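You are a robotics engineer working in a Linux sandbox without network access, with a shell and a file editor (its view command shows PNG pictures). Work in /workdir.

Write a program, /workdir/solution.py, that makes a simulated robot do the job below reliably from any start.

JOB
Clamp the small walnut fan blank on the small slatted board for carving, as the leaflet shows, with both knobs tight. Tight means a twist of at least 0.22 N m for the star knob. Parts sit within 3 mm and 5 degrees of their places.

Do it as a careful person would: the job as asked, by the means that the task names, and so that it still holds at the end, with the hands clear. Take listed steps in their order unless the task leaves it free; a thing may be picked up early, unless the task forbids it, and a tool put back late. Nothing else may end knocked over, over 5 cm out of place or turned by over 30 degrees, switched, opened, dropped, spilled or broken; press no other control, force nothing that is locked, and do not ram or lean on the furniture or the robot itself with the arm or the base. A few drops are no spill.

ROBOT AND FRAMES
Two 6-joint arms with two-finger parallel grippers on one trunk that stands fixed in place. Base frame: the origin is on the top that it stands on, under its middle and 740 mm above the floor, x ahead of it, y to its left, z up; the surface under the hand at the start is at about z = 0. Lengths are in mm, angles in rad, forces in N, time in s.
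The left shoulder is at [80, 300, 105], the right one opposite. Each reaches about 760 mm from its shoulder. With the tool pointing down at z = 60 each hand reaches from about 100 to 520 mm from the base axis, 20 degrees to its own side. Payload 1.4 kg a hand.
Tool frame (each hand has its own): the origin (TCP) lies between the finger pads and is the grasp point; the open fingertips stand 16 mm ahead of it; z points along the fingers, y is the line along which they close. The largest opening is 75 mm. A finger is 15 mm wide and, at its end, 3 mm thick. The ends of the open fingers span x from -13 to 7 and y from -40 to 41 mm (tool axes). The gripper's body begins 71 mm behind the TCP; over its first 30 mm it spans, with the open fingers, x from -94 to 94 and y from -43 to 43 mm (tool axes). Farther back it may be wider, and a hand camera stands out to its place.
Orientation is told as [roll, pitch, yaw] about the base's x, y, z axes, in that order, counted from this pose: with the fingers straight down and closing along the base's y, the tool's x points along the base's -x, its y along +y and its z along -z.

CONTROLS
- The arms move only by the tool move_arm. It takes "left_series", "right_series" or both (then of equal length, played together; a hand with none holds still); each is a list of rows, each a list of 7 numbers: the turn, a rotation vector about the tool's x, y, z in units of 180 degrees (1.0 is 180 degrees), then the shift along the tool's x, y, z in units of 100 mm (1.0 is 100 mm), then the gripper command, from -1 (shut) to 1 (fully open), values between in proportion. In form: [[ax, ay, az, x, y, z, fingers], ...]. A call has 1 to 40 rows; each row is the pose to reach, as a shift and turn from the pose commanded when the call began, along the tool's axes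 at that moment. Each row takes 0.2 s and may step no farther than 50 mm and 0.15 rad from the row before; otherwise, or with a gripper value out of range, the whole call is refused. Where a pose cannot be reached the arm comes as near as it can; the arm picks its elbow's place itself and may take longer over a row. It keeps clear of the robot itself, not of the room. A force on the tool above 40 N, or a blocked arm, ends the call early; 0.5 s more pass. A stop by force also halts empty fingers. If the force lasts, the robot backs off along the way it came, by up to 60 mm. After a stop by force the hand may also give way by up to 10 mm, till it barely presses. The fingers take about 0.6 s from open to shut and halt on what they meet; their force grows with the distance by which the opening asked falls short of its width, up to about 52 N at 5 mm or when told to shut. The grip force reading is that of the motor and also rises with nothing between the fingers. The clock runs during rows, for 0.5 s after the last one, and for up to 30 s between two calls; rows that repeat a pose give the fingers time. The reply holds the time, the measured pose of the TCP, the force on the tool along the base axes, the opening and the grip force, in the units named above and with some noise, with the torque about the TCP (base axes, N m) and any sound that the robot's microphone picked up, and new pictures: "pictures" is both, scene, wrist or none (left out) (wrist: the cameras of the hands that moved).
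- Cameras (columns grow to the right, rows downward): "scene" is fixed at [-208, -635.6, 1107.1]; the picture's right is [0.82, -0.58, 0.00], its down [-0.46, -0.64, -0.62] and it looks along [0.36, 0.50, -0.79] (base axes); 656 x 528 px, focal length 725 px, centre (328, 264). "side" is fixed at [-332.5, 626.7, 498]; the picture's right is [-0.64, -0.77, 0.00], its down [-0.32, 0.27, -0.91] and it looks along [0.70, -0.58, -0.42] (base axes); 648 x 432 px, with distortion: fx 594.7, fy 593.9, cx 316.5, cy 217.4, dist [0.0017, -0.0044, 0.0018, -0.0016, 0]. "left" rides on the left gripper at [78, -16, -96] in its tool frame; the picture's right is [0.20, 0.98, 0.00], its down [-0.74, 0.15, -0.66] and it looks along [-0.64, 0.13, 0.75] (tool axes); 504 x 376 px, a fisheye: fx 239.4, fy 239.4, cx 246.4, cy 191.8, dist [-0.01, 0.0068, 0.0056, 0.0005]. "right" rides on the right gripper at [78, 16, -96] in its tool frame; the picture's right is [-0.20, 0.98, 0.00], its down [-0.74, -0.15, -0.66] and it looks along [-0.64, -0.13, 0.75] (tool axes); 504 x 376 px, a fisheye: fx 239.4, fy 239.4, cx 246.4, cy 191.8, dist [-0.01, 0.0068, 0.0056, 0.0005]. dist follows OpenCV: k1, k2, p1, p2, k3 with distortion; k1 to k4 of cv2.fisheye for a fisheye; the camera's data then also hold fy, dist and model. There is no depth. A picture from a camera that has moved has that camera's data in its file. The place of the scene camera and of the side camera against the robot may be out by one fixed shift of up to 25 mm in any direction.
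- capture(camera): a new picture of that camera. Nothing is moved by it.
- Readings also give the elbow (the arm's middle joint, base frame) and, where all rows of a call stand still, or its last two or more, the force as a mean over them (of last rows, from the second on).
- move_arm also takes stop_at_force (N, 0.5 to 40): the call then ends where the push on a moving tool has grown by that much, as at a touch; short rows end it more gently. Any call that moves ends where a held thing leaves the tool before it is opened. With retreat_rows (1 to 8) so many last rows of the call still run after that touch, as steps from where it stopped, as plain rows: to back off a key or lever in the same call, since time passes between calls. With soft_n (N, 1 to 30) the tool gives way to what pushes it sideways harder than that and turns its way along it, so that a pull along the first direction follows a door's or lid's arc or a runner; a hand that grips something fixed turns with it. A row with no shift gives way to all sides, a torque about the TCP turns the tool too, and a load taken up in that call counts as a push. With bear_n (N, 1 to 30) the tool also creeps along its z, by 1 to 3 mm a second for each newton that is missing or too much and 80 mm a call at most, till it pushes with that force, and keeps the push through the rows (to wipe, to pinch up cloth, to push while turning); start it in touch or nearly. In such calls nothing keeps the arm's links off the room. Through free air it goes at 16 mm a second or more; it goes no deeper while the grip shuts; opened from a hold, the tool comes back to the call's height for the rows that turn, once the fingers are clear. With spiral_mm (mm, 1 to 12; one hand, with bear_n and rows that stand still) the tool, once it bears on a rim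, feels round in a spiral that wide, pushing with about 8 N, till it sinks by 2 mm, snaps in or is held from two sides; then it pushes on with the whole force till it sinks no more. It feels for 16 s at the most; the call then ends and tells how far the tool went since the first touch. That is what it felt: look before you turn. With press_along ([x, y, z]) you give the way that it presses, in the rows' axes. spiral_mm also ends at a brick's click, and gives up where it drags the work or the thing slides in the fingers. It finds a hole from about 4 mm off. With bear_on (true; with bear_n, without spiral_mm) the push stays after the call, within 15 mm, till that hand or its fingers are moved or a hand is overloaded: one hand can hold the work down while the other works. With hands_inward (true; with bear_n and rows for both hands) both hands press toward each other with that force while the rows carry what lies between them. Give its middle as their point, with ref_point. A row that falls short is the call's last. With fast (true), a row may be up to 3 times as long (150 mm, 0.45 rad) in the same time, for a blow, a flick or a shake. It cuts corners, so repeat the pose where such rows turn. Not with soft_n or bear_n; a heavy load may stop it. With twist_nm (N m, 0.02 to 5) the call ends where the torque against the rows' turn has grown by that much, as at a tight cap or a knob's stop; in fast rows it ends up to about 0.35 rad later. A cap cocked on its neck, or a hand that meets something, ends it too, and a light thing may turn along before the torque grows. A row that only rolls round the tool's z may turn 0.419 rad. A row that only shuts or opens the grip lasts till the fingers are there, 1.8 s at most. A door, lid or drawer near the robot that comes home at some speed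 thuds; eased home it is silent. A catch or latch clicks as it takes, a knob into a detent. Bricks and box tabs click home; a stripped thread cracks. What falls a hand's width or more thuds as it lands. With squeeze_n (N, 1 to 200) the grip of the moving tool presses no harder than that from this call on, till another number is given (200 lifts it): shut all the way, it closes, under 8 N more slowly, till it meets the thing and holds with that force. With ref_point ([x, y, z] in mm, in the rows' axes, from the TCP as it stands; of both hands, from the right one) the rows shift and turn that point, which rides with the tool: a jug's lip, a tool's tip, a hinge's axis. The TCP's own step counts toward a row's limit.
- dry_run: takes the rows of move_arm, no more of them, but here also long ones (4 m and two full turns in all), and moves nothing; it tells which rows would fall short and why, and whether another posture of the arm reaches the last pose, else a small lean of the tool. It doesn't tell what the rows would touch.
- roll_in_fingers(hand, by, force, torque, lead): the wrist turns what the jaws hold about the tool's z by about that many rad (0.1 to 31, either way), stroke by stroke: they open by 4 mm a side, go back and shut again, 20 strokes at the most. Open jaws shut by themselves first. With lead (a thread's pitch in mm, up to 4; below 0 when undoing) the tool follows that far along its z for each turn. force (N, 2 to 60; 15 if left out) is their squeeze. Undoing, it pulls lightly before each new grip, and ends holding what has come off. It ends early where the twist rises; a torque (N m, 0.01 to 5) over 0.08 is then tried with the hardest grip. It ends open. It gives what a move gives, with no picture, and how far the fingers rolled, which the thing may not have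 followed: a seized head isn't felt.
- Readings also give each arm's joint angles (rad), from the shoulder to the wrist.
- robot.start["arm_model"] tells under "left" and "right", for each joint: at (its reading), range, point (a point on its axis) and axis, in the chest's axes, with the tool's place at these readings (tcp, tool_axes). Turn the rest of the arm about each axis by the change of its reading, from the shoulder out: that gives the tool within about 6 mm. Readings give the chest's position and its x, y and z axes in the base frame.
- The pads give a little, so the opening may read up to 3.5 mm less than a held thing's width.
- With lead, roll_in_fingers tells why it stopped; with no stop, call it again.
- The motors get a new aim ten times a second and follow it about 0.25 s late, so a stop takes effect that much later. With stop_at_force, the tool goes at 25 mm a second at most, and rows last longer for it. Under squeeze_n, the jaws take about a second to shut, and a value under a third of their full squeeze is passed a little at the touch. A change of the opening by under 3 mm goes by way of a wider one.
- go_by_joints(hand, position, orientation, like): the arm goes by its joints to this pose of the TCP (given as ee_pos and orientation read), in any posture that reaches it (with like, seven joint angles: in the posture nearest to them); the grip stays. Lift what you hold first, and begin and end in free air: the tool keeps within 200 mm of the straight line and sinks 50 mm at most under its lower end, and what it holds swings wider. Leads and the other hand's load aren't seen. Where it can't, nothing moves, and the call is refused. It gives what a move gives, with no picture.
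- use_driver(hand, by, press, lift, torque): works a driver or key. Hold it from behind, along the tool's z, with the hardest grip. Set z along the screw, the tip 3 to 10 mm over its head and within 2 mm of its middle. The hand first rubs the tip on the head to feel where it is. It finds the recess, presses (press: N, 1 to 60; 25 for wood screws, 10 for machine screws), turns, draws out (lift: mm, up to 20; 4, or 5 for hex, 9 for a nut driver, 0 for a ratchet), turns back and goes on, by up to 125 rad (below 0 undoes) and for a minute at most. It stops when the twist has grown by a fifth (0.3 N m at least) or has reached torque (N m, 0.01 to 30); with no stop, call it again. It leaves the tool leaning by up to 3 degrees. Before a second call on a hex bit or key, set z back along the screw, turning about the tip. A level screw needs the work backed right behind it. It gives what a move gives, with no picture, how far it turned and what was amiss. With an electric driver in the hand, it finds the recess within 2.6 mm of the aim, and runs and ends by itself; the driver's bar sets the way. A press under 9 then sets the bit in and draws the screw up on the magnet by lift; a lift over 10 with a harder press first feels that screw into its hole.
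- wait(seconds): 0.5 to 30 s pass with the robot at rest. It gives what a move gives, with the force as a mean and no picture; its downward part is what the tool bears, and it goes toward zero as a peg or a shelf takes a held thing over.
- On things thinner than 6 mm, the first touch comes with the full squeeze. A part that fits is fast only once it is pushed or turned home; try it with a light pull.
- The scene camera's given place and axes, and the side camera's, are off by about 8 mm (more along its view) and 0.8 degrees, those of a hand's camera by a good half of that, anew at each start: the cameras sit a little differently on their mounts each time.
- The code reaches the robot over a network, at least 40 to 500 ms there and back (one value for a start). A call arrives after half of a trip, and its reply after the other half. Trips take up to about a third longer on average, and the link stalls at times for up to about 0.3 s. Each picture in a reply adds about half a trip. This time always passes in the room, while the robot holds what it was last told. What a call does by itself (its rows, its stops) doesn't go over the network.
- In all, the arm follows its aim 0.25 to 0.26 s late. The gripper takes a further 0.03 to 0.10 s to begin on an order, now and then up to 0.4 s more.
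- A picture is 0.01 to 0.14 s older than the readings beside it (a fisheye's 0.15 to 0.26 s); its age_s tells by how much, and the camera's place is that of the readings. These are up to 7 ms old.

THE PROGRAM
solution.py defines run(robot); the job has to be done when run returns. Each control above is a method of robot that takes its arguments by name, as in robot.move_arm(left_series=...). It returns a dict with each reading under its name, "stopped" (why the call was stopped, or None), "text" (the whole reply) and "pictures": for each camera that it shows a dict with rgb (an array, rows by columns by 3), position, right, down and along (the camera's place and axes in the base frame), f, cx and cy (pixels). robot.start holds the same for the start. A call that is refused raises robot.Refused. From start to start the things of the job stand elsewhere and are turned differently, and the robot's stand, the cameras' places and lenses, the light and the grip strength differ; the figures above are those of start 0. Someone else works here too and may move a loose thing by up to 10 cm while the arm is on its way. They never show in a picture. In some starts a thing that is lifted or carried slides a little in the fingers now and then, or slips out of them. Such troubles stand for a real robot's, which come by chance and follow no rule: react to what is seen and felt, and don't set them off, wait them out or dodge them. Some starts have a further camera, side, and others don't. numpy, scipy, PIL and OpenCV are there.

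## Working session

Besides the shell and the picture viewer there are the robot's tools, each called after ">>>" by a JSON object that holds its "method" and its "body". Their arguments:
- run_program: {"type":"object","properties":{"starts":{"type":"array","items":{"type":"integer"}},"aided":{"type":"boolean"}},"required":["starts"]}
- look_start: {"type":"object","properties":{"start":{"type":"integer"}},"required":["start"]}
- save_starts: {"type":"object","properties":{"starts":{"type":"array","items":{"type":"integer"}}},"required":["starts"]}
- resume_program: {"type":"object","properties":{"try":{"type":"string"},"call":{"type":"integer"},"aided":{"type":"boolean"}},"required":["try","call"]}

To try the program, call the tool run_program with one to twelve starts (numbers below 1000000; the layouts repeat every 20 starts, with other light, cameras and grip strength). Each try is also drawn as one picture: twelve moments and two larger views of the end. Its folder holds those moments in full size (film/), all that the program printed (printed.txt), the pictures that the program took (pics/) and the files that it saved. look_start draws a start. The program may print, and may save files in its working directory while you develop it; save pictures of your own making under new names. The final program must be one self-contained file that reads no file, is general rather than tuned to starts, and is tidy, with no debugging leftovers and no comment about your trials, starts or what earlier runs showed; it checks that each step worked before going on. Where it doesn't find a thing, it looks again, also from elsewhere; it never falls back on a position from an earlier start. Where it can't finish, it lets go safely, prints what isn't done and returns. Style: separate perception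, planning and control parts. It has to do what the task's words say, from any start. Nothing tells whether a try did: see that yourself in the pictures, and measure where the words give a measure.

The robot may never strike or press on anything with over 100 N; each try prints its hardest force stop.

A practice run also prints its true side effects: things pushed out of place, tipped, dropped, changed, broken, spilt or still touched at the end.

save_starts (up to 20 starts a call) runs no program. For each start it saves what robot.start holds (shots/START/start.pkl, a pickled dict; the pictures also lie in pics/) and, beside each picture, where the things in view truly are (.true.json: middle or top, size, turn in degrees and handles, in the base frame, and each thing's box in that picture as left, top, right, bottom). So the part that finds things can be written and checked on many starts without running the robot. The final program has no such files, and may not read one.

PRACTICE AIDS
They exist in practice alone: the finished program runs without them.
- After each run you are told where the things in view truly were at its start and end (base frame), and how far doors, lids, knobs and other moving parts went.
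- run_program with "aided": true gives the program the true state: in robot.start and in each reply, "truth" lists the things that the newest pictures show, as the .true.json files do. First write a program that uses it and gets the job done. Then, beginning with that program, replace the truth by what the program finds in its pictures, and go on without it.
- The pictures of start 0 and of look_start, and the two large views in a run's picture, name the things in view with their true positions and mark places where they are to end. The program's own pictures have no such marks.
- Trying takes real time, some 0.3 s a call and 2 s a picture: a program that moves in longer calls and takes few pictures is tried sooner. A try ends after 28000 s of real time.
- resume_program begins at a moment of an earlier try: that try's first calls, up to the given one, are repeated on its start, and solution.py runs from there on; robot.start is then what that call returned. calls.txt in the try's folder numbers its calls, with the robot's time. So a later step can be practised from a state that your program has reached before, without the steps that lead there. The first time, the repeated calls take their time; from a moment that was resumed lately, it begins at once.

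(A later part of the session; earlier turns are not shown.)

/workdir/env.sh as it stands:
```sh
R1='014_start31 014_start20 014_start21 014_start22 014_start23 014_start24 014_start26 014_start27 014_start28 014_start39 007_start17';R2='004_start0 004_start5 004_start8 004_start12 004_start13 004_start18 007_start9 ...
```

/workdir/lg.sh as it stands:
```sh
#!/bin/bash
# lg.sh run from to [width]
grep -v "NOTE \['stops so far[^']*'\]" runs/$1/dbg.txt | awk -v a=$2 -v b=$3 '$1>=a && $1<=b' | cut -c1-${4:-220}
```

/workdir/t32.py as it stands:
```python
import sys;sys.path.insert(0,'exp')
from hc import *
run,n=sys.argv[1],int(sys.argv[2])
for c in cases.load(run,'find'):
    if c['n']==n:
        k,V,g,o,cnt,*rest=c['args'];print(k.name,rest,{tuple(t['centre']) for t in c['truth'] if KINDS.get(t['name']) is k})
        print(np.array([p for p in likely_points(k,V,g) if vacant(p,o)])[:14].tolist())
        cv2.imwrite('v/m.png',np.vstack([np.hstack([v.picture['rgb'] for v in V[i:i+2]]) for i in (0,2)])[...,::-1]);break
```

>>> {"method": "run_program", "body": {"starts": [45,49,50,51,52,53,60,63], "aided": true}}

```text
start 45: the program ran to its end; ended at 1244 s after 739 calls; force stops 0; side effects: none; picture: runs/017_start45/film.png
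truly, at the start (base frame, mm): small slatted board middle [350.0, 30.0, 34.0], turned -90.0 degrees; small walnut fan blank middle [398.0, 320.0, 20.0], turned -90.0 degrees; pine bench dog middle [171.0, 218.0, 12.0], turned 138.0 degrees; pine bench dog middle [217.0, 131.0, 19.0], turned -124.0 degrees; pine bench dog middle [214.0, 48.0, 19.0], turned -34.0 degrees; hold-down clamp middle [472.0, -114.0, 8.0], turned 97.0 degrees; star knob middle [218.0, -307.0, 13.0], turned 161.0 degrees; star knob middle [401.0, -202.0, 22.0], turned -6.0 degrees; blank board middle [360.0, 320.0, 14.0], turned -90.0 degrees; clamp board middle [356.0, -254.0, 16.0], turned -86.0 degrees; green t-shirt middle [408.0, -460.0, 44.0], its own corners (two of the hem, then the upper outer ends) [[400.0, -366.0, 3.0], [427.0, -470.0, 2.0], [279.0, -379.0, 12.0], [467.0, -391.0, 1.0]], the middle of its top edge [376.0, -570.0, 4.0], 12% lying open; clamping leaflet middle [605.0, 156.0, 133.0], turned -91.0 degrees; blue duster middle [284.0, 524.0, 15.0], its own corners [[260.0, 517.0, 6.0], [215.0, 492.0, 1.0], [394.0, 495.0, 1.0], [390.0, 620.0, 1.0]], 35% lying open; yellow duster middle [601.0, 471.0, 17.0], its own corners [[516.0, 501.0, 1.0], [499.0, 463.0, 1.0], [676.0, 467.0, 1.0], [649.0, 538.0, 3.0]], 29% lying open; folded green t-shirt middle [474.0, -384.0, -271.0], turned -89.0 degrees; folding board middle [440.0, 360.0, -295.0], turned -90.0 degrees
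truly, at the end (base frame, mm): small slatted board middle [350.0, 30.0, 34.0], turned -90.0 degrees; small walnut fan blank middle [346.0, 31.0, 38.0], turned -91.0 degrees; pine bench dog middle [408.0, 30.0, 28.0], turned -67.0 degrees; pine bench dog middle [385.0, 100.0, 28.0], turned 105.0 degrees; pine bench dog middle [384.0, -39.0, 28.0], turned 141.0 degrees; hold-down clamp middle [328.0, 138.0, 44.0], turned -90.0 degrees; hold-down clamp middle [326.0, -77.0, 44.0], turned 90.0 degrees; star knob middle [328.0, 144.0, 74.0], turned 42.0 degrees; star knob middle [326.0, -82.0, 74.0], turned -123.0 degrees; green t-shirt middle [408.0, -460.0, 44.0], its own corners (two of the hem, then the upper outer ends) [[400.0, -366.0, 4.0], [427.0, -470.0, 2.0], [279.0, -379.0, 12.0], [467.0, -391.0, 1.0]], the middle of its top edge [376.0, -570.0, 4.0], 12% lying open; blank board middle [360.0, 320.0, 14.0], turned -90.0 degrees; blue duster middle [284.0, 524.0, 15.0], its own corners [[260.0, 517.0, 6.0], [215.0, 492.0, 1.0], [394.0, 495.0, 1.0], [390.0, 620.0, 1.0]], 35% lying open; clamp board middle [356.0, -254.0, 16.0], turned -86.0 degrees; yellow duster middle [601.0, 471.0, 17.0], its own corners [[516.0, 501.0, 1.0], [499.0, 463.0, 1.0], [676.0, 467.0, 1.0], [649.0, 538.0, 3.0]], 29% lying open; clamping leaflet middle [605.0, 156.0, 133.0], turned -91.0 degrees
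truly, parts that move: mailer front wall turns from 90 (shut) to 0 (open) degrees: 0 at the start, 0 to 0 on the way, 0 at the end; mailer right outer wall turns from 90 (shut) to 0 (open) degrees: -0 at the start, -0 to -0 on the way, -0 at the end; mailer right front ear turns from 90 (shut) to 0 (open) degrees: -0 at the start, -0 to -0 on the way, -0 at the end
Setback: the bench dog is not where it was
Setback: stopped in row 3 (left hand): the held thing left the tool; the commanded pose is now the measured one
The blank is clamped and both knobs are tight.

start 49: the program ran to its end; ended at 1024 s after 598 calls; force stops 0; side effects: none; picture: runs/017_start49/film.png
truly, at the start (base frame, mm): small slatted board middle [350.0, -70.0, 34.0], turned -90.0 degrees; small walnut fan blank middle [398.0, 220.0, 20.0], turned -90.0 degrees; pine bench dog middle [233.0, 251.0, 19.0], turned 148.0 degrees; pine bench dog middle [226.0, 157.0, 19.0], turned 66.0 degrees; pine bench dog middle [224.0, -107.0, 19.0], turned 112.0 degrees; hold-down clamp middle [465.0, -392.0, 8.0], turned 162.0 degrees; hold-down clamp middle [125.0, -432.0, 8.0], turned 73.0 degrees; star knob middle [257.0, -259.0, 13.0], turned -178.0 degrees; star knob middle [480.0, -310.0, 13.0], turned 143.0 degrees; clamp board middle [340.0, -355.0, 16.0], turned -90.0 degrees; blank board middle [360.0, 220.0, 14.0], turned -90.0 degrees; blue duster middle [284.0, 424.0, 15.0], its own corners [[260.0, 417.0, 6.0], [215.0, 392.0, 1.0], [394.0, 395.0, 1.0], [390.0, 520.0, 1.0]], 35% lying open; yellow duster middle [601.0, 371.0, 17.0], its own corners [[516.0, 401.0, 1.0], [499.0, 363.0, 1.0], [676.0, 367.0, 1.0], [649.0, 438.0, 3.0]], 29% lying open; green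 t-shirt middle [408.0, -560.0, 44.0], its own corners (two of the hem, then the upper outer ends) [[400.0, -466.0, 3.0], [427.0, -570.0, 2.0], [279.0, -479.0, 12.0], [467.0, -491.0, 1.0]], the middle of its top edge [376.0, -670.0, 4.0], 12% lying open; clamping leaflet middle [582.0, -51.0, 133.0], turned -88.0 degrees
truly, at the end (base frame, mm): small slatted board middle [350.0, -70.0, 34.0], turned -90.0 degrees; small walnut fan blank middle [346.0, -72.0, 38.0], turned -90.0 degrees; pine bench dog middle [409.0, -71.0, 28.0], turned -165.0 degrees; pine bench dog middle [385.0, 0.0, 28.0], turned -102.0 degrees; pine bench dog middle [384.0, -140.0, 28.0], turned 37.0 degrees; hold-down clamp middle [327.0, -178.0, 44.0], turned 90.0 degrees; hold-down clamp middle [328.0, 38.0, 44.0], turned -90.0 degrees; star knob middle [328.0, 43.0, 74.0], turned 25.0 degrees; star knob middle [327.0, -183.0, 74.0], turned 157.0 degrees; blue duster middle [284.0, 424.0, 15.0], its own corners [[260.0, 417.0, 6.0], [215.0, 392.0, 1.0], [394.0, 395.0, 1.0], [390.0, 520.0, 1.0]], 35% lying open; clamp board middle [340.0, -355.0, 16.0], turned -90.0 degrees; green t-shirt middle [408.0, -560.0, 44.0], its own corners (two of the hem, then the upper outer ends) [[400.0, -466.0, 3.0], [427.0, -570.0, 2.0], [279.0, -479.0, 12.0], [467.0, -491.0, 1.0]], the middle of its top edge [376.0, -670.0, 4.0], 12% lying open; blank board middle [360.0, 220.0, 14.0], turned -90.0 degrees; yellow duster middle [601.0, 371.0, 17.0], its own corners [[516.0, 401.0, 1.0], [499.0, 363.0, 1.0], [676.0, 367.0, 1.0], [649.0, 438.0, 3.0]], 29% lying open
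The blank is clamped and both knobs are tight.

start 50: the program ran to its end; ended at 984 s after 589 calls; force stops 0; side effects: none; picture: runs/017_start50/film.png
truly, at the start (base frame, mm): small slatted board middle [350.0, -70.0, 34.0], turned -90.0 degrees; small walnut fan blank middle [398.0, 220.0, 20.0], turned -90.0 degrees; pine bench dog middle [196.0, 77.0, 19.0], turned -18.0 degrees; pine bench dog middle [221.0, 132.0, 19.0], turned -180.0 degrees; pine bench dog middle [232.0, 275.0, 19.0], turned 118.0 degrees; hold-down clamp middle [412.0, -416.0, 12.0], turned -174.0 degrees; hold-down clamp middle [188.0, -105.0, 8.0], turned -33.0 degrees; star knob middle [214.0, -373.0, 13.0], turned 74.0 degrees; star knob middle [166.0, -187.0, 13.0], turned -118.0 degrees; clamp board middle [362.0, -360.0, 16.0], turned -88.0 degrees; blank board middle [360.0, 220.0, 14.0], turned -90.0 degrees; blue duster middle [284.0, 424.0, 15.0], its own corners [[260.0, 417.0, 6.0], [215.0, 392.0, 1.0], [394.0, 395.0, 1.0], [390.0, 520.0, 1.0]], 35% lying open; yellow duster middle [601.0, 371.0, 17.0], its own corners [[516.0, 401.0, 1.0], [499.0, 363.0, 1.0], [676.0, 367.0, 1.0], [649.0, 438.0, 3.0]], 29% lying open; clamping leaflet middle [581.0, -119.0, 133.0], turned -90.0 degrees; green t-shirt middle [408.0, -560.0, 44.0], its own corners (two of the hem, then the upper outer ends) [[400.0, -466.0, 3.0], [427.0, -570.0, 2.0], [279.0, -479.0, 12.0], [467.0, -491.0, 1.0]], the middle of its top edge [376.0, -670.0, 4.0], 12% lying open
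truly, at the end (base frame, mm): small slatted board middle [350.0, -70.0, 34.0], turned -90.0 degrees; small walnut fan blank middle [345.0, -68.0, 38.0], turned -90.0 degrees; pine bench dog middle [384.0, -140.0, 28.0], turned -27.0 degrees; pine bench dog middle [384.0, 0.0, 28.0], turned -8.0 degrees; pine bench dog middle [408.0, -70.0, 28.0], turned -66.0 degrees; hold-down clamp middle [326.0, 37.0, 44.0], turned -92.0 degrees; hold-down clamp middle [327.0, -177.0, 44.0], turned 91.0 degrees; star knob middle [327.0, 43.0, 74.0], turned 87.0 degrees; star knob middle [327.0, -183.0, 74.0], turned 168.0 degrees; blue duster middle [284.0, 424.0, 15.0], its own corners [[260.0, 417.0, 6.0], [215.0, 392.0, 1.0], [394.0, 395.0, 1.0], [390.0, 520.0, 1.0]], 35% lying open; clamp board middle [362.0, -360.0, 16.0], turned -88.0 degrees; green t-shirt middle [408.0, -560.0, 44.0], its own corners (two of the hem, then the upper outer ends) [[400.0, -466.0, 3.0], [427.0, -570.0, 2.0], [279.0, -479.0, 12.0], [467.0, -491.0, 1.0]], the middle of its top edge [376.0, -670.0, 4.0], 12% lying open; blank board middle [360.0, 220.0, 14.0], turned -90.0 degrees; yellow duster middle [601.0, 371.0, 17.0], its own corners [[516.0, 401.0, 1.0], [499.0, 363.0, 1.0], [676.0, 367.0, 1.0], [649.0, 438.0, 3.0]], 29% lying open; clamping leaflet middle [581.0, -119.0, 133.0], turned -90.0 degrees
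The blank is clamped and both knobs are tight.

start 51: the program ran to its end; ended at 1037 s after 615 calls; force stops 0; side effects: none; picture: runs/017_start51/film.png
truly, at the start (base frame, mm): small slatted board middle [350.0, 130.0, 34.0], turned -90.0 degrees; small walnut fan blank middle [398.0, 420.0, 20.0], turned -90.0 degrees; pine bench dog middle [234.0, 323.0, 12.0], turned -159.0 degrees; pine bench dog middle [199.0, 356.0, 19.0], turned 27.0 degrees; pine bench dog middle [237.0, 414.0, 19.0], turned -118.0 degrees; hold-down clamp middle [185.0, -67.0, 8.0], turned -13.0 degrees; hold-down clamp middle [315.0, -186.0, 26.0], turned 93.0 degrees; star knob middle [375.0, -99.0, 22.0], turned -73.0 degrees; star knob middle [205.0, -146.0, 13.0], turned -79.0 degrees; clamp board middle [340.0, -155.0, 16.0], turned -90.0 degrees; green t-shirt middle [408.0, -360.0, 44.0], its own corners (two of the hem, then the upper outer ends) [[400.0, -266.0, 3.0], [427.0, -370.0, 2.0], [279.0, -279.0, 12.0], [467.0, -291.0, 1.0]], the middle of its top edge [376.0, -470.0, 4.0], 12% lying open; blank board middle [360.0, 420.0, 14.0], turned -90.0 degrees; clamping leaflet middle [584.0, 155.0, 133.0], turned -88.0 degrees; yellow duster middle [601.0, 571.0, 17.0], its own corners [[516.0, 601.0, 1.0], [499.0, 563.0, 1.0], [676.0, 567.0, 1.0], [649.0, 638.0, 3.0]], 29% lying open; blue duster middle [284.0, 624.0, 15.0], its own corners [[260.0, 617.0, 6.0], [215.0, 592.0, 1.0], [394.0, 595.0, 1.0], [390.0, 720.0, 1.0]], 35% lying open; folded green t-shirt middle [474.0, -284.0, -271.0], turned -89.0 degrees
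truly, at the end (base frame, mm): small slatted board middle [351.0, 130.0, 34.0], turned -90.0 degrees; small walnut fan blank middle [347.0, 129.0, 38.0], turned -90.0 degrees; pine bench dog middle [386.0, 60.0, 28.0], turned -15.0 degrees; pine bench dog middle [409.0, 129.0, 28.0], turned 36.0 degrees; pine bench dog middle [385.0, 199.0, 28.0], turned -14.0 degrees; hold-down clamp middle [329.0, 237.0, 44.0], turned -91.0 degrees; hold-down clamp middle [327.0, 22.0, 44.0], turned 91.0 degrees; star knob middle [328.0, 17.0, 74.0], turned -162.0 degrees; star knob middle [328.0, 243.0, 74.0], turned 135.0 degrees; blank board middle [360.0, 420.0, 14.0], turned -90.0 degrees; green t-shirt middle [408.0, -360.0, 44.0], its own corners (two of the hem, then the upper outer ends) [[400.0, -266.0, 3.0], [427.0, -370.0, 2.0], [279.0, -279.0, 12.0], [467.0, -291.0, 1.0]], the middle of its top edge [376.0, -470.0, 4.0], 12% lying open; blue duster middle [284.0, 624.0, 15.0], its own corners [[260.0, 617.0, 6.0], [215.0, 592.0, 1.0], [394.0, 595.0, 1.0], [390.0, 720.0, 1.0]], 35% lying open; clamp board middle [340.0, -155.0, 16.0], turned -90.0 degrees; clamping leaflet middle [584.0, 155.0, 133.0], turned -88.0 degrees; yellow duster middle [601.0, 571.0, 17.0], its own corners [[516.0, 601.0, 1.0], [499.0, 563.0, 1.0], [676.0, 567.0, 1.0], [649.0, 638.0, 3.0]], 29% lying open
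The blank is clamped and both knobs are tight.

start 52: the program ran to its end; ended at 682 s after 288 calls; force stops 0; side effects: none; picture: runs/017_start52/film.png
truly, at the start (base frame, mm): small slatted board middle [314.0, 162.0, 34.0], turned 176.0 degrees; small walnut fan blank middle [388.0, 481.0, 20.0], turned -90.0 degrees; pine bench dog middle [316.0, 527.0, 21.0], turned -125.0 degrees; pine bench dog middle [315.0, 307.0, 19.0], turned 78.0 degrees; pine bench dog middle [222.0, 324.0, 19.0], turned 45.0 degrees; hold-down clamp middle [336.0, -64.0, 17.0], turned 83.0 degrees; hold-down clamp middle [179.0, -66.0, 8.0], turned 131.0 degrees; star knob middle [221.0, -184.0, 13.0], turned -151.0 degrees; star knob middle [461.0, -168.0, 13.0], turned -149.0 degrees; green t-shirt middle [408.0, -309.0, 42.0], its own corners (two of the hem, then the upper outer ends) [[400.0, -216.0, 3.0], [427.0, -320.0, 2.0], [278.0, -230.0, 12.0], [467.0, -241.0, 1.0]], the middle of its top edge [376.0, -420.0, 4.0], 12% lying open; blank board middle [350.0, 480.0, 14.0], turned -90.0 degrees; clamp board middle [333.0, -107.0, 16.0], turned -90.0 degrees; clamping leaflet middle [610.0, 131.0, 133.0], turned -90.0 degrees; label middle [303.0, 260.0, -225.0], turned -90.0 degrees; label feeder middle [341.0, 260.0, -262.0], turned -90.0 degrees; yellow duster middle [601.0, 621.0, 17.0], its own corners [[516.0, 651.0, 1.0], [499.0, 613.0, 1.0], [676.0, 617.0, 1.0], [649.0, 688.0, 3.0]], 29% lying open
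truly, at the end (base frame, mm): small slatted board middle [314.0, 162.0, 34.0], turned 176.0 degrees; small walnut fan blank middle [388.0, 481.0, 20.0], turned -90.0 degrees; pine bench dog middle [316.0, 527.0, 21.0], turned -125.0 degrees; pine bench dog middle [242.0, 132.0, 28.0], turned 159.0 degrees; pine bench dog middle [311.0, 104.0, 28.0], turned -139.0 degrees; hold-down clamp middle [336.0, -64.0, 17.0], turned 83.0 degrees; hold-down clamp middle [179.0, -66.0, 8.0], turned 131.0 degrees; star knob middle [221.0, -184.0, 13.0], turned -151.0 degrees; star knob middle [461.0, -168.0, 13.0], turned -149.0 degrees; green t-shirt middle [408.0, -309.0, 43.0], its own corners (two of the hem, then the upper outer ends) [[400.0, -216.0, 3.0], [427.0, -320.0, 2.0], [278.0, -230.0, 12.0], [467.0, -241.0, 1.0]], the middle of its top edge [376.0, -420.0, 4.0], 12% lying open; blank board middle [350.0, 480.0, 14.0], turned -90.0 degrees; blue duster middle [284.0, 674.0, 15.0], its own corners [[260.0, 667.0, 6.0], [215.0, 642.0, 1.0], [394.0, 645.0, 1.0], [390.0, 770.0, 1.0]], 35% lying open; clamp board middle [333.0, -107.0, 16.0], turned -90.0 degrees
Setback: no way to get hold of the bench dog
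Setback: no way to get hold of the bench dog
Setback: no way to get hold of the bench dog
Setback: no way to get hold of the bench dog
Setback: no way to get hold of the bench dog
Setback: no way to get hold of the bench dog
Setback: no way to get hold of the bench dog
Setback: no way to get hold of the bench dog
Setback: no way to get hold of the bench dog
Setback: no way to get hold of the bench dog
Setback: no way to get hold of the bench dog
Setback: no way to get hold of the bench dog
Not done: fan blank not fitted; bench dog not fitted; clamp not fitted; clamp not fitted; star knob not fitted; star knob not fitted; star knob not tight; star knob not tight.

start 53: the program ran to its end; ended at 971 s after 584 calls; force stops 0; side effects: none; picture: runs/017_start53/film.png
truly, at the start (base frame, mm): small slatted board middle [345.0, 30.0, 34.0], turned -89.0 degrees; small walnut fan blank middle [398.0, 320.0, 20.0], turned -90.0 degrees; pine bench dog middle [218.0, 213.0, 19.0], turned 166.0 degrees; pine bench dog middle [252.0, 355.0, 19.0], turned -178.0 degrees; pine bench dog middle [209.0, 126.0, 19.0], turned 42.0 degrees; hold-down clamp middle [352.0, -272.0, 26.0], turned 42.0 degrees; hold-down clamp middle [288.0, -293.0, 26.0], turned 91.0 degrees; star knob middle [196.0, -21.0, 13.0], turned -54.0 degrees; star knob middle [226.0, -272.0, 13.0], turned 177.0 degrees; blank board middle [360.0, 320.0, 14.0], turned -90.0 degrees; clamp board middle [342.0, -255.0, 16.0], turned -86.0 degrees; green t-shirt middle [408.0, -460.0, 44.0], its own corners (two of the hem, then the upper outer ends) [[400.0, -366.0, 3.0], [427.0, -470.0, 2.0], [279.0, -379.0, 12.0], [467.0, -391.0, 1.0]], the middle of its top edge [376.0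, -570.0, 4.0], 12% lying open; blue duster middle [284.0, 524.0, 15.0], its own corners [[260.0, 517.0, 6.0], [215.0, 492.0, 1.0], [394.0, 495.0, 1.0], [390.0, 620.0, 1.0]], 35% lying open; yellow duster middle [601.0, 471.0, 17.0], its own corners [[516.0, 501.0, 1.0], [499.0, 463.0, 1.0], [676.0, 467.0, 1.0], [649.0, 538.0, 3.0]], 29% lying open; clamping leaflet middle [580.0, -5.0, 133.0], turned -89.0 degrees
truly, at the end (base frame, mm): small slatted board middle [346.0, 30.0, 34.0], turned -89.0 degrees; small walnut fan blank middle [341.0, 29.0, 38.0], turned -89.0 degrees; pine bench dog middle [404.0, 32.0, 28.0], turned -2.0 degrees; pine bench dog middle [382.0, -39.0, 28.0], turned -113.0 degrees; pine bench dog middle [378.0, 100.0, 28.0], turned -87.0 degrees; hold-down clamp middle [325.0, -79.0, 44.0], turned 91.0 degrees; hold-down clamp middle [320.0, 137.0, 44.0], turned -89.0 degrees; star knob middle [320.0, 142.0, 74.0], turned -135.0 degrees; star knob middle [325.0, -83.0, 74.0], turned 170.0 degrees; green t-shirt middle [408.0, -460.0, 44.0], its own corners (two of the hem, then the upper outer ends) [[400.0, -366.0, 3.0], [427.0, -470.0, 2.0], [279.0, -379.0, 12.0], [467.0, -391.0, 1.0]], the middle of its top edge [376.0, -570.0, 4.0], 12% lying open; blank board middle [360.0, 320.0, 14.0], turned -90.0 degrees; blue duster middle [284.0, 524.0, 15.0], its own corners [[260.0, 517.0, 6.0], [215.0, 492.0, 1.0], [394.0, 495.0, 1.0], [390.0, 620.0, 1.0]], 35% lying open; clamp board middle [342.0, -255.0, 16.0], turned -86.0 degrees; yellow duster middle [601.0, 471.0, 17.0], its own corners [[516.0, 501.0, 1.0], [499.0, 463.0, 1.0], [676.0, 467.0, 1.0], [649.0, 538.0, 3.0]], 29% lying open
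The blank is clamped and both knobs are tight.

start 60: the program ran to its end; ended at 1204 s after 650 calls; force stops 0; side effects: none; picture: runs/017_start60/film.png
truly, at the start (base frame, mm): small slatted board middle [350.0, 30.0, 34.0], turned -90.0 degrees; small walnut fan blank middle [398.0, 320.0, 20.0], turned -90.0 degrees; pine bench dog middle [247.0, 252.0, 19.0], turned 138.0 degrees; pine bench dog middle [194.0, 375.0, 19.0], turned -38.0 degrees; pine bench dog middle [216.0, 134.0, 19.0], turned -46.0 degrees; hold-down clamp middle [400.0, -305.0, 20.0], turned 156.0 degrees; hold-down clamp middle [202.0, -174.0, 8.0], turned 168.0 degrees; star knob middle [233.0, -318.0, 13.0], turned 64.0 degrees; star knob middle [382.0, -228.0, 22.0], turned -114.0 degrees; blank board middle [360.0, 320.0, 14.0], turned -90.0 degrees; clamp board middle [353.0, -259.0, 16.0], turned -92.0 degrees; green t-shirt middle [408.0, -460.0, 44.0], its own corners (two of the hem, then the upper outer ends) [[400.0, -366.0, 3.0], [427.0, -470.0, 2.0], [279.0, -379.0, 12.0], [467.0, -391.0, 1.0]], the middle of its top edge [376.0, -570.0, 4.0], 12% lying open; blue duster middle [284.0, 524.0, 15.0], its own corners [[260.0, 517.0, 6.0], [215.0, 492.0, 1.0], [394.0, 495.0, 1.0], [390.0, 620.0, 1.0]], 35% lying open; yellow duster middle [601.0, 471.0, 17.0], its own corners [[516.0, 501.0, 1.0], [499.0, 463.0, 1.0], [676.0, 467.0, 1.0], [649.0, 538.0, 3.0]], 29% lying open; clamping leaflet middle [600.0, 76.0, 133.0], turned -89.0 degrees; folded green t-shirt middle [474.0, -384.0, -271.0], turned -89.0 degrees
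truly, at the end (base frame, mm): small slatted board middle [350.0, 30.0, 34.0], turned -90.0 degrees; small walnut fan blank middle [347.0, 30.0, 38.0], turned -90.0 degrees; pine bench dog middle [385.0, -40.0, 28.0], turned 75.0 degrees; pine bench dog middle [409.0, 31.0, 28.0], turned 106.0 degrees; pine bench dog middle [384.0, 100.0, 28.0], turned 21.0 degrees; hold-down clamp middle [327.0, 139.0, 44.0], turned -91.0 degrees; hold-down clamp middle [327.0, -77.0, 44.0], turned 90.0 degrees; star knob middle [327.0, 143.0, 74.0], turned 3.0 degrees; star knob middle [326.0, -83.0, 74.0], turned -131.0 degrees; green t-shirt middle [408.0, -460.0, 44.0], its own corners (two of the hem, then the upper outer ends) [[400.0, -366.0, 3.0], [427.0, -470.0, 2.0], [279.0, -379.0, 12.0], [467.0, -391.0, 1.0]], the middle of its top edge [376.0, -570.0, 4.0], 12% lying open; blank board middle [360.0, 320.0, 14.0], turned -90.0 degrees; blue duster middle [284.0, 524.0, 15.0], its own corners [[260.0, 517.0, 6.0], [215.0, 492.0, 1.0], [394.0, 495.0, 1.0], [390.0, 620.0, 1.0]], 35% lying open; clamp board middle [353.0, -259.0, 16.0], turned -92.0 degrees; yellow duster middle [601.0, 471.0, 17.0], its own corners [[516.0, 501.0, 1.0], [499.0, 463.0, 1.0], [676.0, 467.0, 1.0], [649.0, 538.0, 3.0]], 29% lying open
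The blank is clamped and both knobs are tight.

start 63: the program ran to its end; ended at 1306 s after 783 calls; force stops 0; side effects: none; picture: runs/017_start63/film.png
truly, at the start (base frame, mm): small slatted board middle [350.0, -70.0, 34.0], turned -90.0 degrees; small walnut fan blank middle [419.0, 225.0, 20.0], turned 171.0 degrees; pine bench dog middle [246.0, 208.0, 19.0], turned -160.0 degrees; pine bench dog middle [207.0, 17.0, 19.0], turned -65.0 degrees; pine bench dog middle [252.0, 282.0, 19.0], turned -122.0 degrees; hold-down clamp middle [457.0, -358.0, 11.0], turned -72.0 degrees; hold-down clamp middle [209.0, -450.0, 8.0], turned -158.0 degrees; star knob middle [193.0, -340.0, 13.0], turned 42.0 degrees; star knob middle [320.0, -320.0, 22.0], turned -72.0 degrees; clamp board middle [340.0, -355.0, 16.0], turned -90.0 degrees; blank board middle [360.0, 220.0, 14.0], turned -90.0 degrees; blue duster middle [284.0, 424.0, 15.0], its own corners [[260.0, 417.0, 6.0], [215.0, 392.0, 1.0], [394.0, 395.0, 1.0], [390.0, 520.0, 1.0]], 35% lying open; yellow duster middle [601.0, 371.0, 17.0], its own corners [[516.0, 401.0, 1.0], [499.0, 363.0, 1.0], [676.0, 367.0, 1.0], [649.0, 438.0, 3.0]], 29% lying open; clamping leaflet middle [578.0, -89.0, 133.0], turned -90.0 degrees; green t-shirt middle [408.0, -560.0, 44.0], its own corners (two of the hem, then the upper outer ends) [[400.0, -466.0, 3.0], [427.0, -570.0, 2.0], [279.0, -479.0, 12.0], [467.0, -491.0, 1.0]], the middle of its top edge [376.0, -670.0, 4.0], 12% lying open; folded green t-shirt middle [474.0, -484.0, -271.0], turned -89.0 degrees
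truly, at the end (base frame, mm): small slatted board middle [350.0, -70.0, 34.0], turned -90.0 degrees; small walnut fan blank middle [345.0, -71.0, 38.0], turned -90.0 degrees; pine bench dog middle [384.0, -1.0, 28.0], turned 47.0 degrees; pine bench dog middle [384.0, -140.0, 28.0], turned 114.0 degrees; pine bench dog middle [408.0, -70.0, 28.0], turned 75.0 degrees; hold-down clamp middle [326.0, 38.0, 44.0], turned -90.0 degrees; hold-down clamp middle [327.0, -177.0, 44.0], turned 90.0 degrees; star knob middle [327.0, 43.0, 74.0], turned -40.0 degrees; star knob middle [327.0, -183.0, 74.0], turned 162.0 degrees; blue duster middle [284.0, 424.0, 15.0], its own corners [[260.0, 417.0, 6.0], [215.0, 392.0, 1.0], [394.0, 395.0, 1.0], [390.0, 520.0, 1.0]], 35% lying open; clamp board middle [340.0, -355.0, 16.0], turned -90.0 degrees; blank board middle [360.0, 220.0, 14.0], turned -90.0 degrees; green t-shirt middle [408.0, -560.0, 44.0], its own corners (two of the hem, then the upper outer ends) [[400.0, -466.0, 3.0], [427.0, -570.0, 2.0], [279.0, -479.0, 12.0], [467.0, -491.0, 1.0]], the middle of its top edge [376.0, -670.0, 4.0], 12% lying open; yellow duster middle [601.0, 371.0, 17.0], its own corners [[516.0, 401.0, 1.0], [499.0, 363.0, 1.0], [676.0, 367.0, 1.0], [649.0, 438.0, 3.0]], 29% lying open
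Setback: the clamp does not sit in its place
The blank is clamped and both knobs are tight.
```

```bash
cd /workdir && . ./env.sh; grep -E "SLID" runs/017*/dbg.txt | cut -c1-190; for r in 45 49 50 51 53 60 63; do echo -n "$r: "; grep -E "PLAN|home|thread|SPIRAL|MISHAP|ANYWH" runs/017_start$r/dbg.txt | awk '{if($3=="PLAN")printf "| %s%s ",substr($4,1,1),($0~/None/?"~":""); else if($3=="MISHAP") printf "M%s(%s) ",$1,$NF; else if($3=="SPIRAL") printf "s"; else if($3=="ANYWHERE") printf "A"; else printf "%s",substr($4,1,1)}'| cut -c1-250; done; grep -E "PLAN|MISHAP|FOUND" runs/017_start52/dbg.txt | head -5 | cut -c1-200
```

```text
runs/017_start45/dbg.txt:522 t871   inhand q0.48/36 [8.4 0.5 5.4 -1.1 -3.2 0.2] [188.5 0.2 47.5] T97 y-179 err[-0.5 -2.8 1.5] T98 y-22 SLID
runs/017_start53/dbg.txt:211 t340   inhand q0.65/48 [1.3 -0.1 5.8 0.8 -3.8 0.1] [325.1 -78.9 76.0] T4 y90 err[0.1 0.1 0.0] T5 y91 SLID
runs/017_start63/dbg.txt:346 t574   inhand q0.73/47 [1.5 0.4 -3.0 0.8 0.0 -1.1] [324.9 35.2 74.0] T0 y-89 err[-1.1 2.2 -1.0] T0 y-90 SLID
45: | b T| b T| b~ M145(was) | b~ | b T| f M241(one) | f T| c T| c T| s T| s~ | s~ | s T
49: | b T| b T| b T| f T| c T| c T| s T| s T
50: | b T| b T| b T| f T| c T| c T| s T| s T
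51: | b T| b T| b~ | b T| f T| c T| c T| s T| s T
53: | b T| b T| b T| f T| c T| c T| s T| s T
60: | b T| b T| b T| f T| c T| c~ | c~ | c T| s T| s T
63: | b T| b T| b T| f T| c T| c~ | c~ | c~ | c sFsTM375(place) | c sFsFT| s T| s T
82 t120 PLAN bench dog left goal 2 cost0.9 g [0.0 0.0 37.0] [0.0 0.0 -1.0] w 24 46.0 from [314.0 308.9 19.0] T0 y-70 to [241.1 133.5 28.0] T0 y11
107 t181 PLAN bench dog left goal 0 cost1.0 g [1.6 0.0 36.9] [-0.2 0.0 -1.0] w 24 46.0 from [220.9 325.3 19.0] T0 y44 to [308.8 104.9 28.0] T0 y-138
133 t216 PLAN bench dog left goal 0 costinf g [-0.0 0.0 24.0] [0.0 0.0 1.0] w 24 46.0 from [315.5 528.9 20.0] T90 y-116 to [379.8 124.0 28.0] T0 y176
133 t216 MISHAP no way to get hold of the bench dog
147 t253 FOUND bench dog [315.1 528.4 20.0] T90 y103 err[-0.9 1.4 -1.0] T90 y-125
```

```bash
cd /workdir && . ./env.sh && sed -i 's/likely_points(k,V,g) if vacant(p,o)/likely_points(k,V,g,o)/' t32.py && python3 t32.py 017_start52 147; ./lg.sh 017_start63 330 460 150 | grep -v "anchor"
```

```text
bench dog [array([315.51, 528.89,  20.  ])] {(242.0, 132.0, 28.0), (316.0, 527.0, 21.0), (311.0, 104.0, 28.0)}
[[324.0, 524.0, 16.0], [268.0, 600.0, 16.0], [280.0, 416.0, 44.0], [280.0, 552.0, 44.0], [280.0, 500.0, 44.0], [120.0, 288.0, 16.0], [376.0, 368.0, 16.0], [160.0, 288.0, 30.0], [284.0, 524.0, 44.0], [280.0, 448.0, 44.0], [200.0, 296.0, 16.0], [628.0, 528.0, 16.0], [244.0, 596.0, 30.0], [148.0, 308.0, 44.0]]
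331 t543   inhand q0.62/41 [0.3 0.3 -1.8 0.2 -0.4 -1.2] [323.4 38.0 78.0] T0 y-89 err[-0.6 4.0 -2.0] T1 y-90 
332 t544     steer [-1.9 -1.4 -0.8]
334 t545   inhand q0.64/42 [0.4 0.3 -2.0 0.3 -0.3 -1.2] [325.0 36.3 75.9] T0 y-90 err[-1.0 4.3 -1.1] T1 y-91 
335 t547     steer [-0.2 0.1 1.2]
336 t548     steer [-0.3 0.6 0.4]
337 t550     at [3.9 5.0 18.1] F[-0.7 -0.4 3.6] w21.1
338 t567   SPIRAL F[-0.4 0.5 7.3] w21.1 ['the right tool went since the first touch: [-2.8, 1.6, 1.4]']
338 t567     at [5.3 8.6 18.1] F[-0.4 0.5 7.3] w21.1
338 t567     at [5.3 8.6 18.1] F[-0.4 0.5 7.3] w21.1
338 t567   home False
338 t567     at [5.3 8.6 18.1] F[-0.4 0.5 7.3] w21.1
343 t572   inhand q0.82/49 [0.0 -0.3 -1.9 -0.0 0.0 0.0] [325.3 38.2 77.3] T1 y-90 err[-0.7 4.2 -0.7] T1 y-90 
344 t574     steer [-1.6 -0.6 -3.1]
346 t574   inhand q0.73/47 [1.5 0.4 -3.0 0.8 0.0 -1.1] [324.9 35.2 74.0] T0 y-89 err[-1.1 2.2 -1.0] T0 y-90 SLID
347 t576     steer [-1.9 -0.6 2.1]
348 t577     steer [1.6 -0.3 1.5]
350 t579     steer [1.4 0.3 -1.0]
351 t579     steer [-0.2 -1.5 -1.1]
353 t581     steer [1.1 0.5 0.7]
354 t582     steer [-0.2 -0.4 -0.3]
355 t585     at [5.0 5.1 18.0] F[-0.7 0.2 2.8] w21.1
356 t602   SPIRAL F[-1.6 -2.7 6.8] w21.1 ['the right tool went since the first touch: [8.7, -5.9, -2.3]']
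356 t602     at [15.3 3.7 14.5] F[-1.6 -2.7 6.8] w21.1
357 t604     at [22.1 1.5 -0.2] F[2.6 1.0 10.1] w21.1
357 t604   home True
362 t609   check clamp 1 q0.42/11 moved [1.0 0.1 0.0] [349.0 38.7 41.9] T4 y-93 err[-2.0 1.7 -2.1] T0 y-93
362 t609    inplace False [-0.7 21.8 -1.9] [4.1 0.1 -3.5]
375 t632   check clamp 3 q0.77/192 moved [3.8 -1.7 1.6] [351.8 36.9 43.5] T0 y-92 err[0.8 -0.1 -0.5] T0 y-93
375 t632    inplace False [1.1 24.6 -0.4] [0.7 0.2 -2.8]
375 t632 MISHAP the clamp does not sit in its place
390 t660   finds clamp [348.0 38.6 41.9] e0.59 [351.4 36.7 43.8] T0
390 t660 FOUND clamp [351.4 36.7 43.8] T0 y-92 err[0.4 -0.3 -0.2] T0 y-93
390 t660    inplace False [215.0 0.1 1.6] [-0.5 0.6 -179.9]
390 t660    inplace False [1.3 24.2 -0.0] [-0.0 -0.0 -3.0]
390 t660 PLAN clamp right goal 0 cost1.5 g [-25.6 0.0 31.8] [-0.3 0.0 -0.9] w 22 44.0 from [351.4 36.7 43.8] T0 y-92 to [327.2 38.0 43.8] T0 y-89
396 t679   sight clamp 1 q0.89/64 moved [-1.4 0.2 0.5] [350.0 37.0 44.3] T0 y-92 err[-1.0 -0.0 0.3] T0 y-93
397 t681     steer [0.5 -1.4 2.3]
398 t682     steer [-0.2 0.2 1.7]
399 t683     steer [-0.0 0.5 0.8]
401 t684   sight clamp 2 q0.84/132 moved [-0.4 -0.5 0.5] [349.6 36.5 44.8] T1 y-92 err[-1.4 -0.5 0.8] T0 y-93
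402 t685   gripped F[-1.7 -1.8 -0.6] w21.1
406 t690   inhand q0.78/58 [-0.7 0.3 -0.6 0.1 -0.8 0.1] [329.2 35.4 83.9] T0 y-90 err[0.2 -1.6 0.9] T1 y-90 
407 t691     steer [0.3 -1.8 1.8]
409 t692   inhand q0.74/57 [-0.6 0.3 -0.5 0.1 -0.7 0.2] [327.3 36.2 78.8] T0 y-90 err[0.3 -1.8 0.8] T0 y-90 
410 t693     steer [0.0 -0.5 2.0]
411 t694     steer [0.2 0.2 0.5]
412 t696     at [0.4 0.5 20.0] F[0.7 1.1 6.9] w21.1
413 t713   SPIRAL F[0.0 0.1 7.3] w21.1 ['the right tool went since the first touch: [-0.4, -0.7, 2.1]']
413 t713     at [1.5 1.9 20.4] F[0.0 0.1 7.3] w21.1
413 t713     at [1.5 1.9 20.4] F[0.0 0.1 7.3] w21.1
413 t713   home False
413 t713     at [1.5 1.9 20.4] F[0.0 0.1 7.3] w21.1
418 t718   inhand q0.79/58 [-0.5 0.4 -0.4 0.2 -0.2 -0.1] [328.2 34.4 81.8] T0 y-89 err[0.2 -1.6 0.8] T1 y-90 
419 t720     steer [0.9 -1.5 0.4]
421 t721   inhand q0.78/58 [-0.6 0.3 -0.5 0.2 -0.3 0.0] [328.3 37.0 77.6] T0 y-89 err[0.3 -1.0 0.6] T0 y-90 
422 t722     steer [0.0 -1.0 -0.2]
423 t723     steer [-0.2 -0.7 -0.7]
424 t725     at [0.7 1.3 20.3] F[1.7 0.3 7.1] w21.1
425 t742   SPIRAL F[-1.2 -0.3 7.3] w21.1 ['the right tool went since the first touch: [-0.2, -0.2, 1.9]']
425 t742     at [1.9 2.6 20.2] F[-1.2 -0.3 7.3] w21.1
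425 t742     at [1.9 2.6 20.2] F[-1.2 -0.3 7.3] w21.1
425 t742   home False
425 t742     at [1.9 2.6 20.2] F[-1.2 -0.3 7.3] w21.1
430 t747   inhand q0.76/60 [-0.8 0.2 -0.6 0.2 -0.5 0.2] [329.4 34.8 81.8] T0 y-90 err[0.4 -1.2 0.8] T0 y-90 
431 t748     steer [0.5 -1.2 1.3]
433 t750   inhand q0.76/58 [-0.8 0.2 -0.6 0.3 -0.5 0.1] [328.0 36.8 78.0] T0 y-90 err[0.0 -1.2 1.0] T0 y-90 
434 t751     steer [1.1 -1.1 0.2]
435 t752     steer [-0.4 -0.2 -0.1]
436 t754     at [-0.5 -0.6 4.3] F[1.5 1.1 -0.4] w21.1
436 t754     at [-0.5 -0.6 4.3] F[1.5 1.1 -0.4] w21.1
437 t756     at [-0.9 -0.2 0.7] F[2.3 0.1 6.3] w21.1
437 t756   home True
442 t760   check clamp 1 q0.65/52 moved [-0.0 -0.5 0.1] [326.2 37.3 44.8] T0 y-89 err[0.2 -1.7 0.8] T0 y-90
442 t760    inplace True [0.6 -1.0 1.0] [-0.1 -0.3 0.2]
452 t777   check fan blank 3 q0.77/213 moved [-0.2 -0.1 0.2] [346.1 -70.7 38.5] T0 y-90 err[0.1 0.3 0.5] T0 y-90
452 t777    inplace True [0.5 0.3 0.6] [-0.0 0.0 -0.1]
452 t777   check bench dog 3 q0.74/70 moved [-0.0 -0.3 -0.9] [409.7 -69.9 28.1] T1 y-163 err[1.7 0.1 0.1] T0 y76
452 t777    inplace True [-0.3 1.0 0.1] [1.6 0.4 -73.2]
452 t777   check bench dog 3 q0.74/60 moved [-0.1 -0.3 -1.3] [385.0 -0.9 28.3] T1 y-147 err[1.0 0.1 0.3] T0 y47
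452 t777    inplace True [0.2 0.2 0.3] [0.9 0.8 -57.2]
452 t777   check bench dog 3 q0.72/71 moved [-0.1 -0.2 0.1] [384.8 -140.2 29.2] T0 y132 err[-0.2 -0.2 1.2] T0 y114
452 t777    inplace True [0.5 -0.0 1.2] [-0.9 -0.9 -137.0]
452 t777   check clamp 3 q0.65/125 moved [-0.6 -0.4 0.1] [326.8 -177.4 45.5] T2 y89 err[-0.2 -0.4 1.5] T0 y90
452 t777    inplace True [1.0 0.5 1.6] [1.2 1.9 -0.1]
452 t777   check clamp 3 q0.71/75 moved [0.6 0.6 0.6] [326.8 38.0 45.4] T1 y-89 err[0.8 -1.0 1.4] T0 y-90
452 t777    inplace True [0.0 -0.4 1.6] [1.3 -0.0 0.0]
452 t777 PLAN star knob right goal 1 cost0.5 g [0.0 0.0 23.5] [0.0 0.0 -1.0] w 32 54.0 from [320.8 -320.9 21.1] T0 y48 to [327.3 -183.4 73.8] T0 y-89
455 t787   sight star knob 1 q0.69/46 moved [0.4 -0.2 0.4] [321.1 -321.0 21.5] T0 y47 err[1.1 -1.0 -0.5] T0 y-72
456 t788     steer [1.8 0.7 2.0]
457 t789     steer [0.4 0.7 0.7]
458 t790     steer [-0.7 0.7 0.9]
460 t791   sight star knob 2 q0.71/101 moved [-0.3 -0.3 1.0] [320.8 -321.3 22.4] T0 y47 err[0.8 -1.3 0.4] T0 y-72
```

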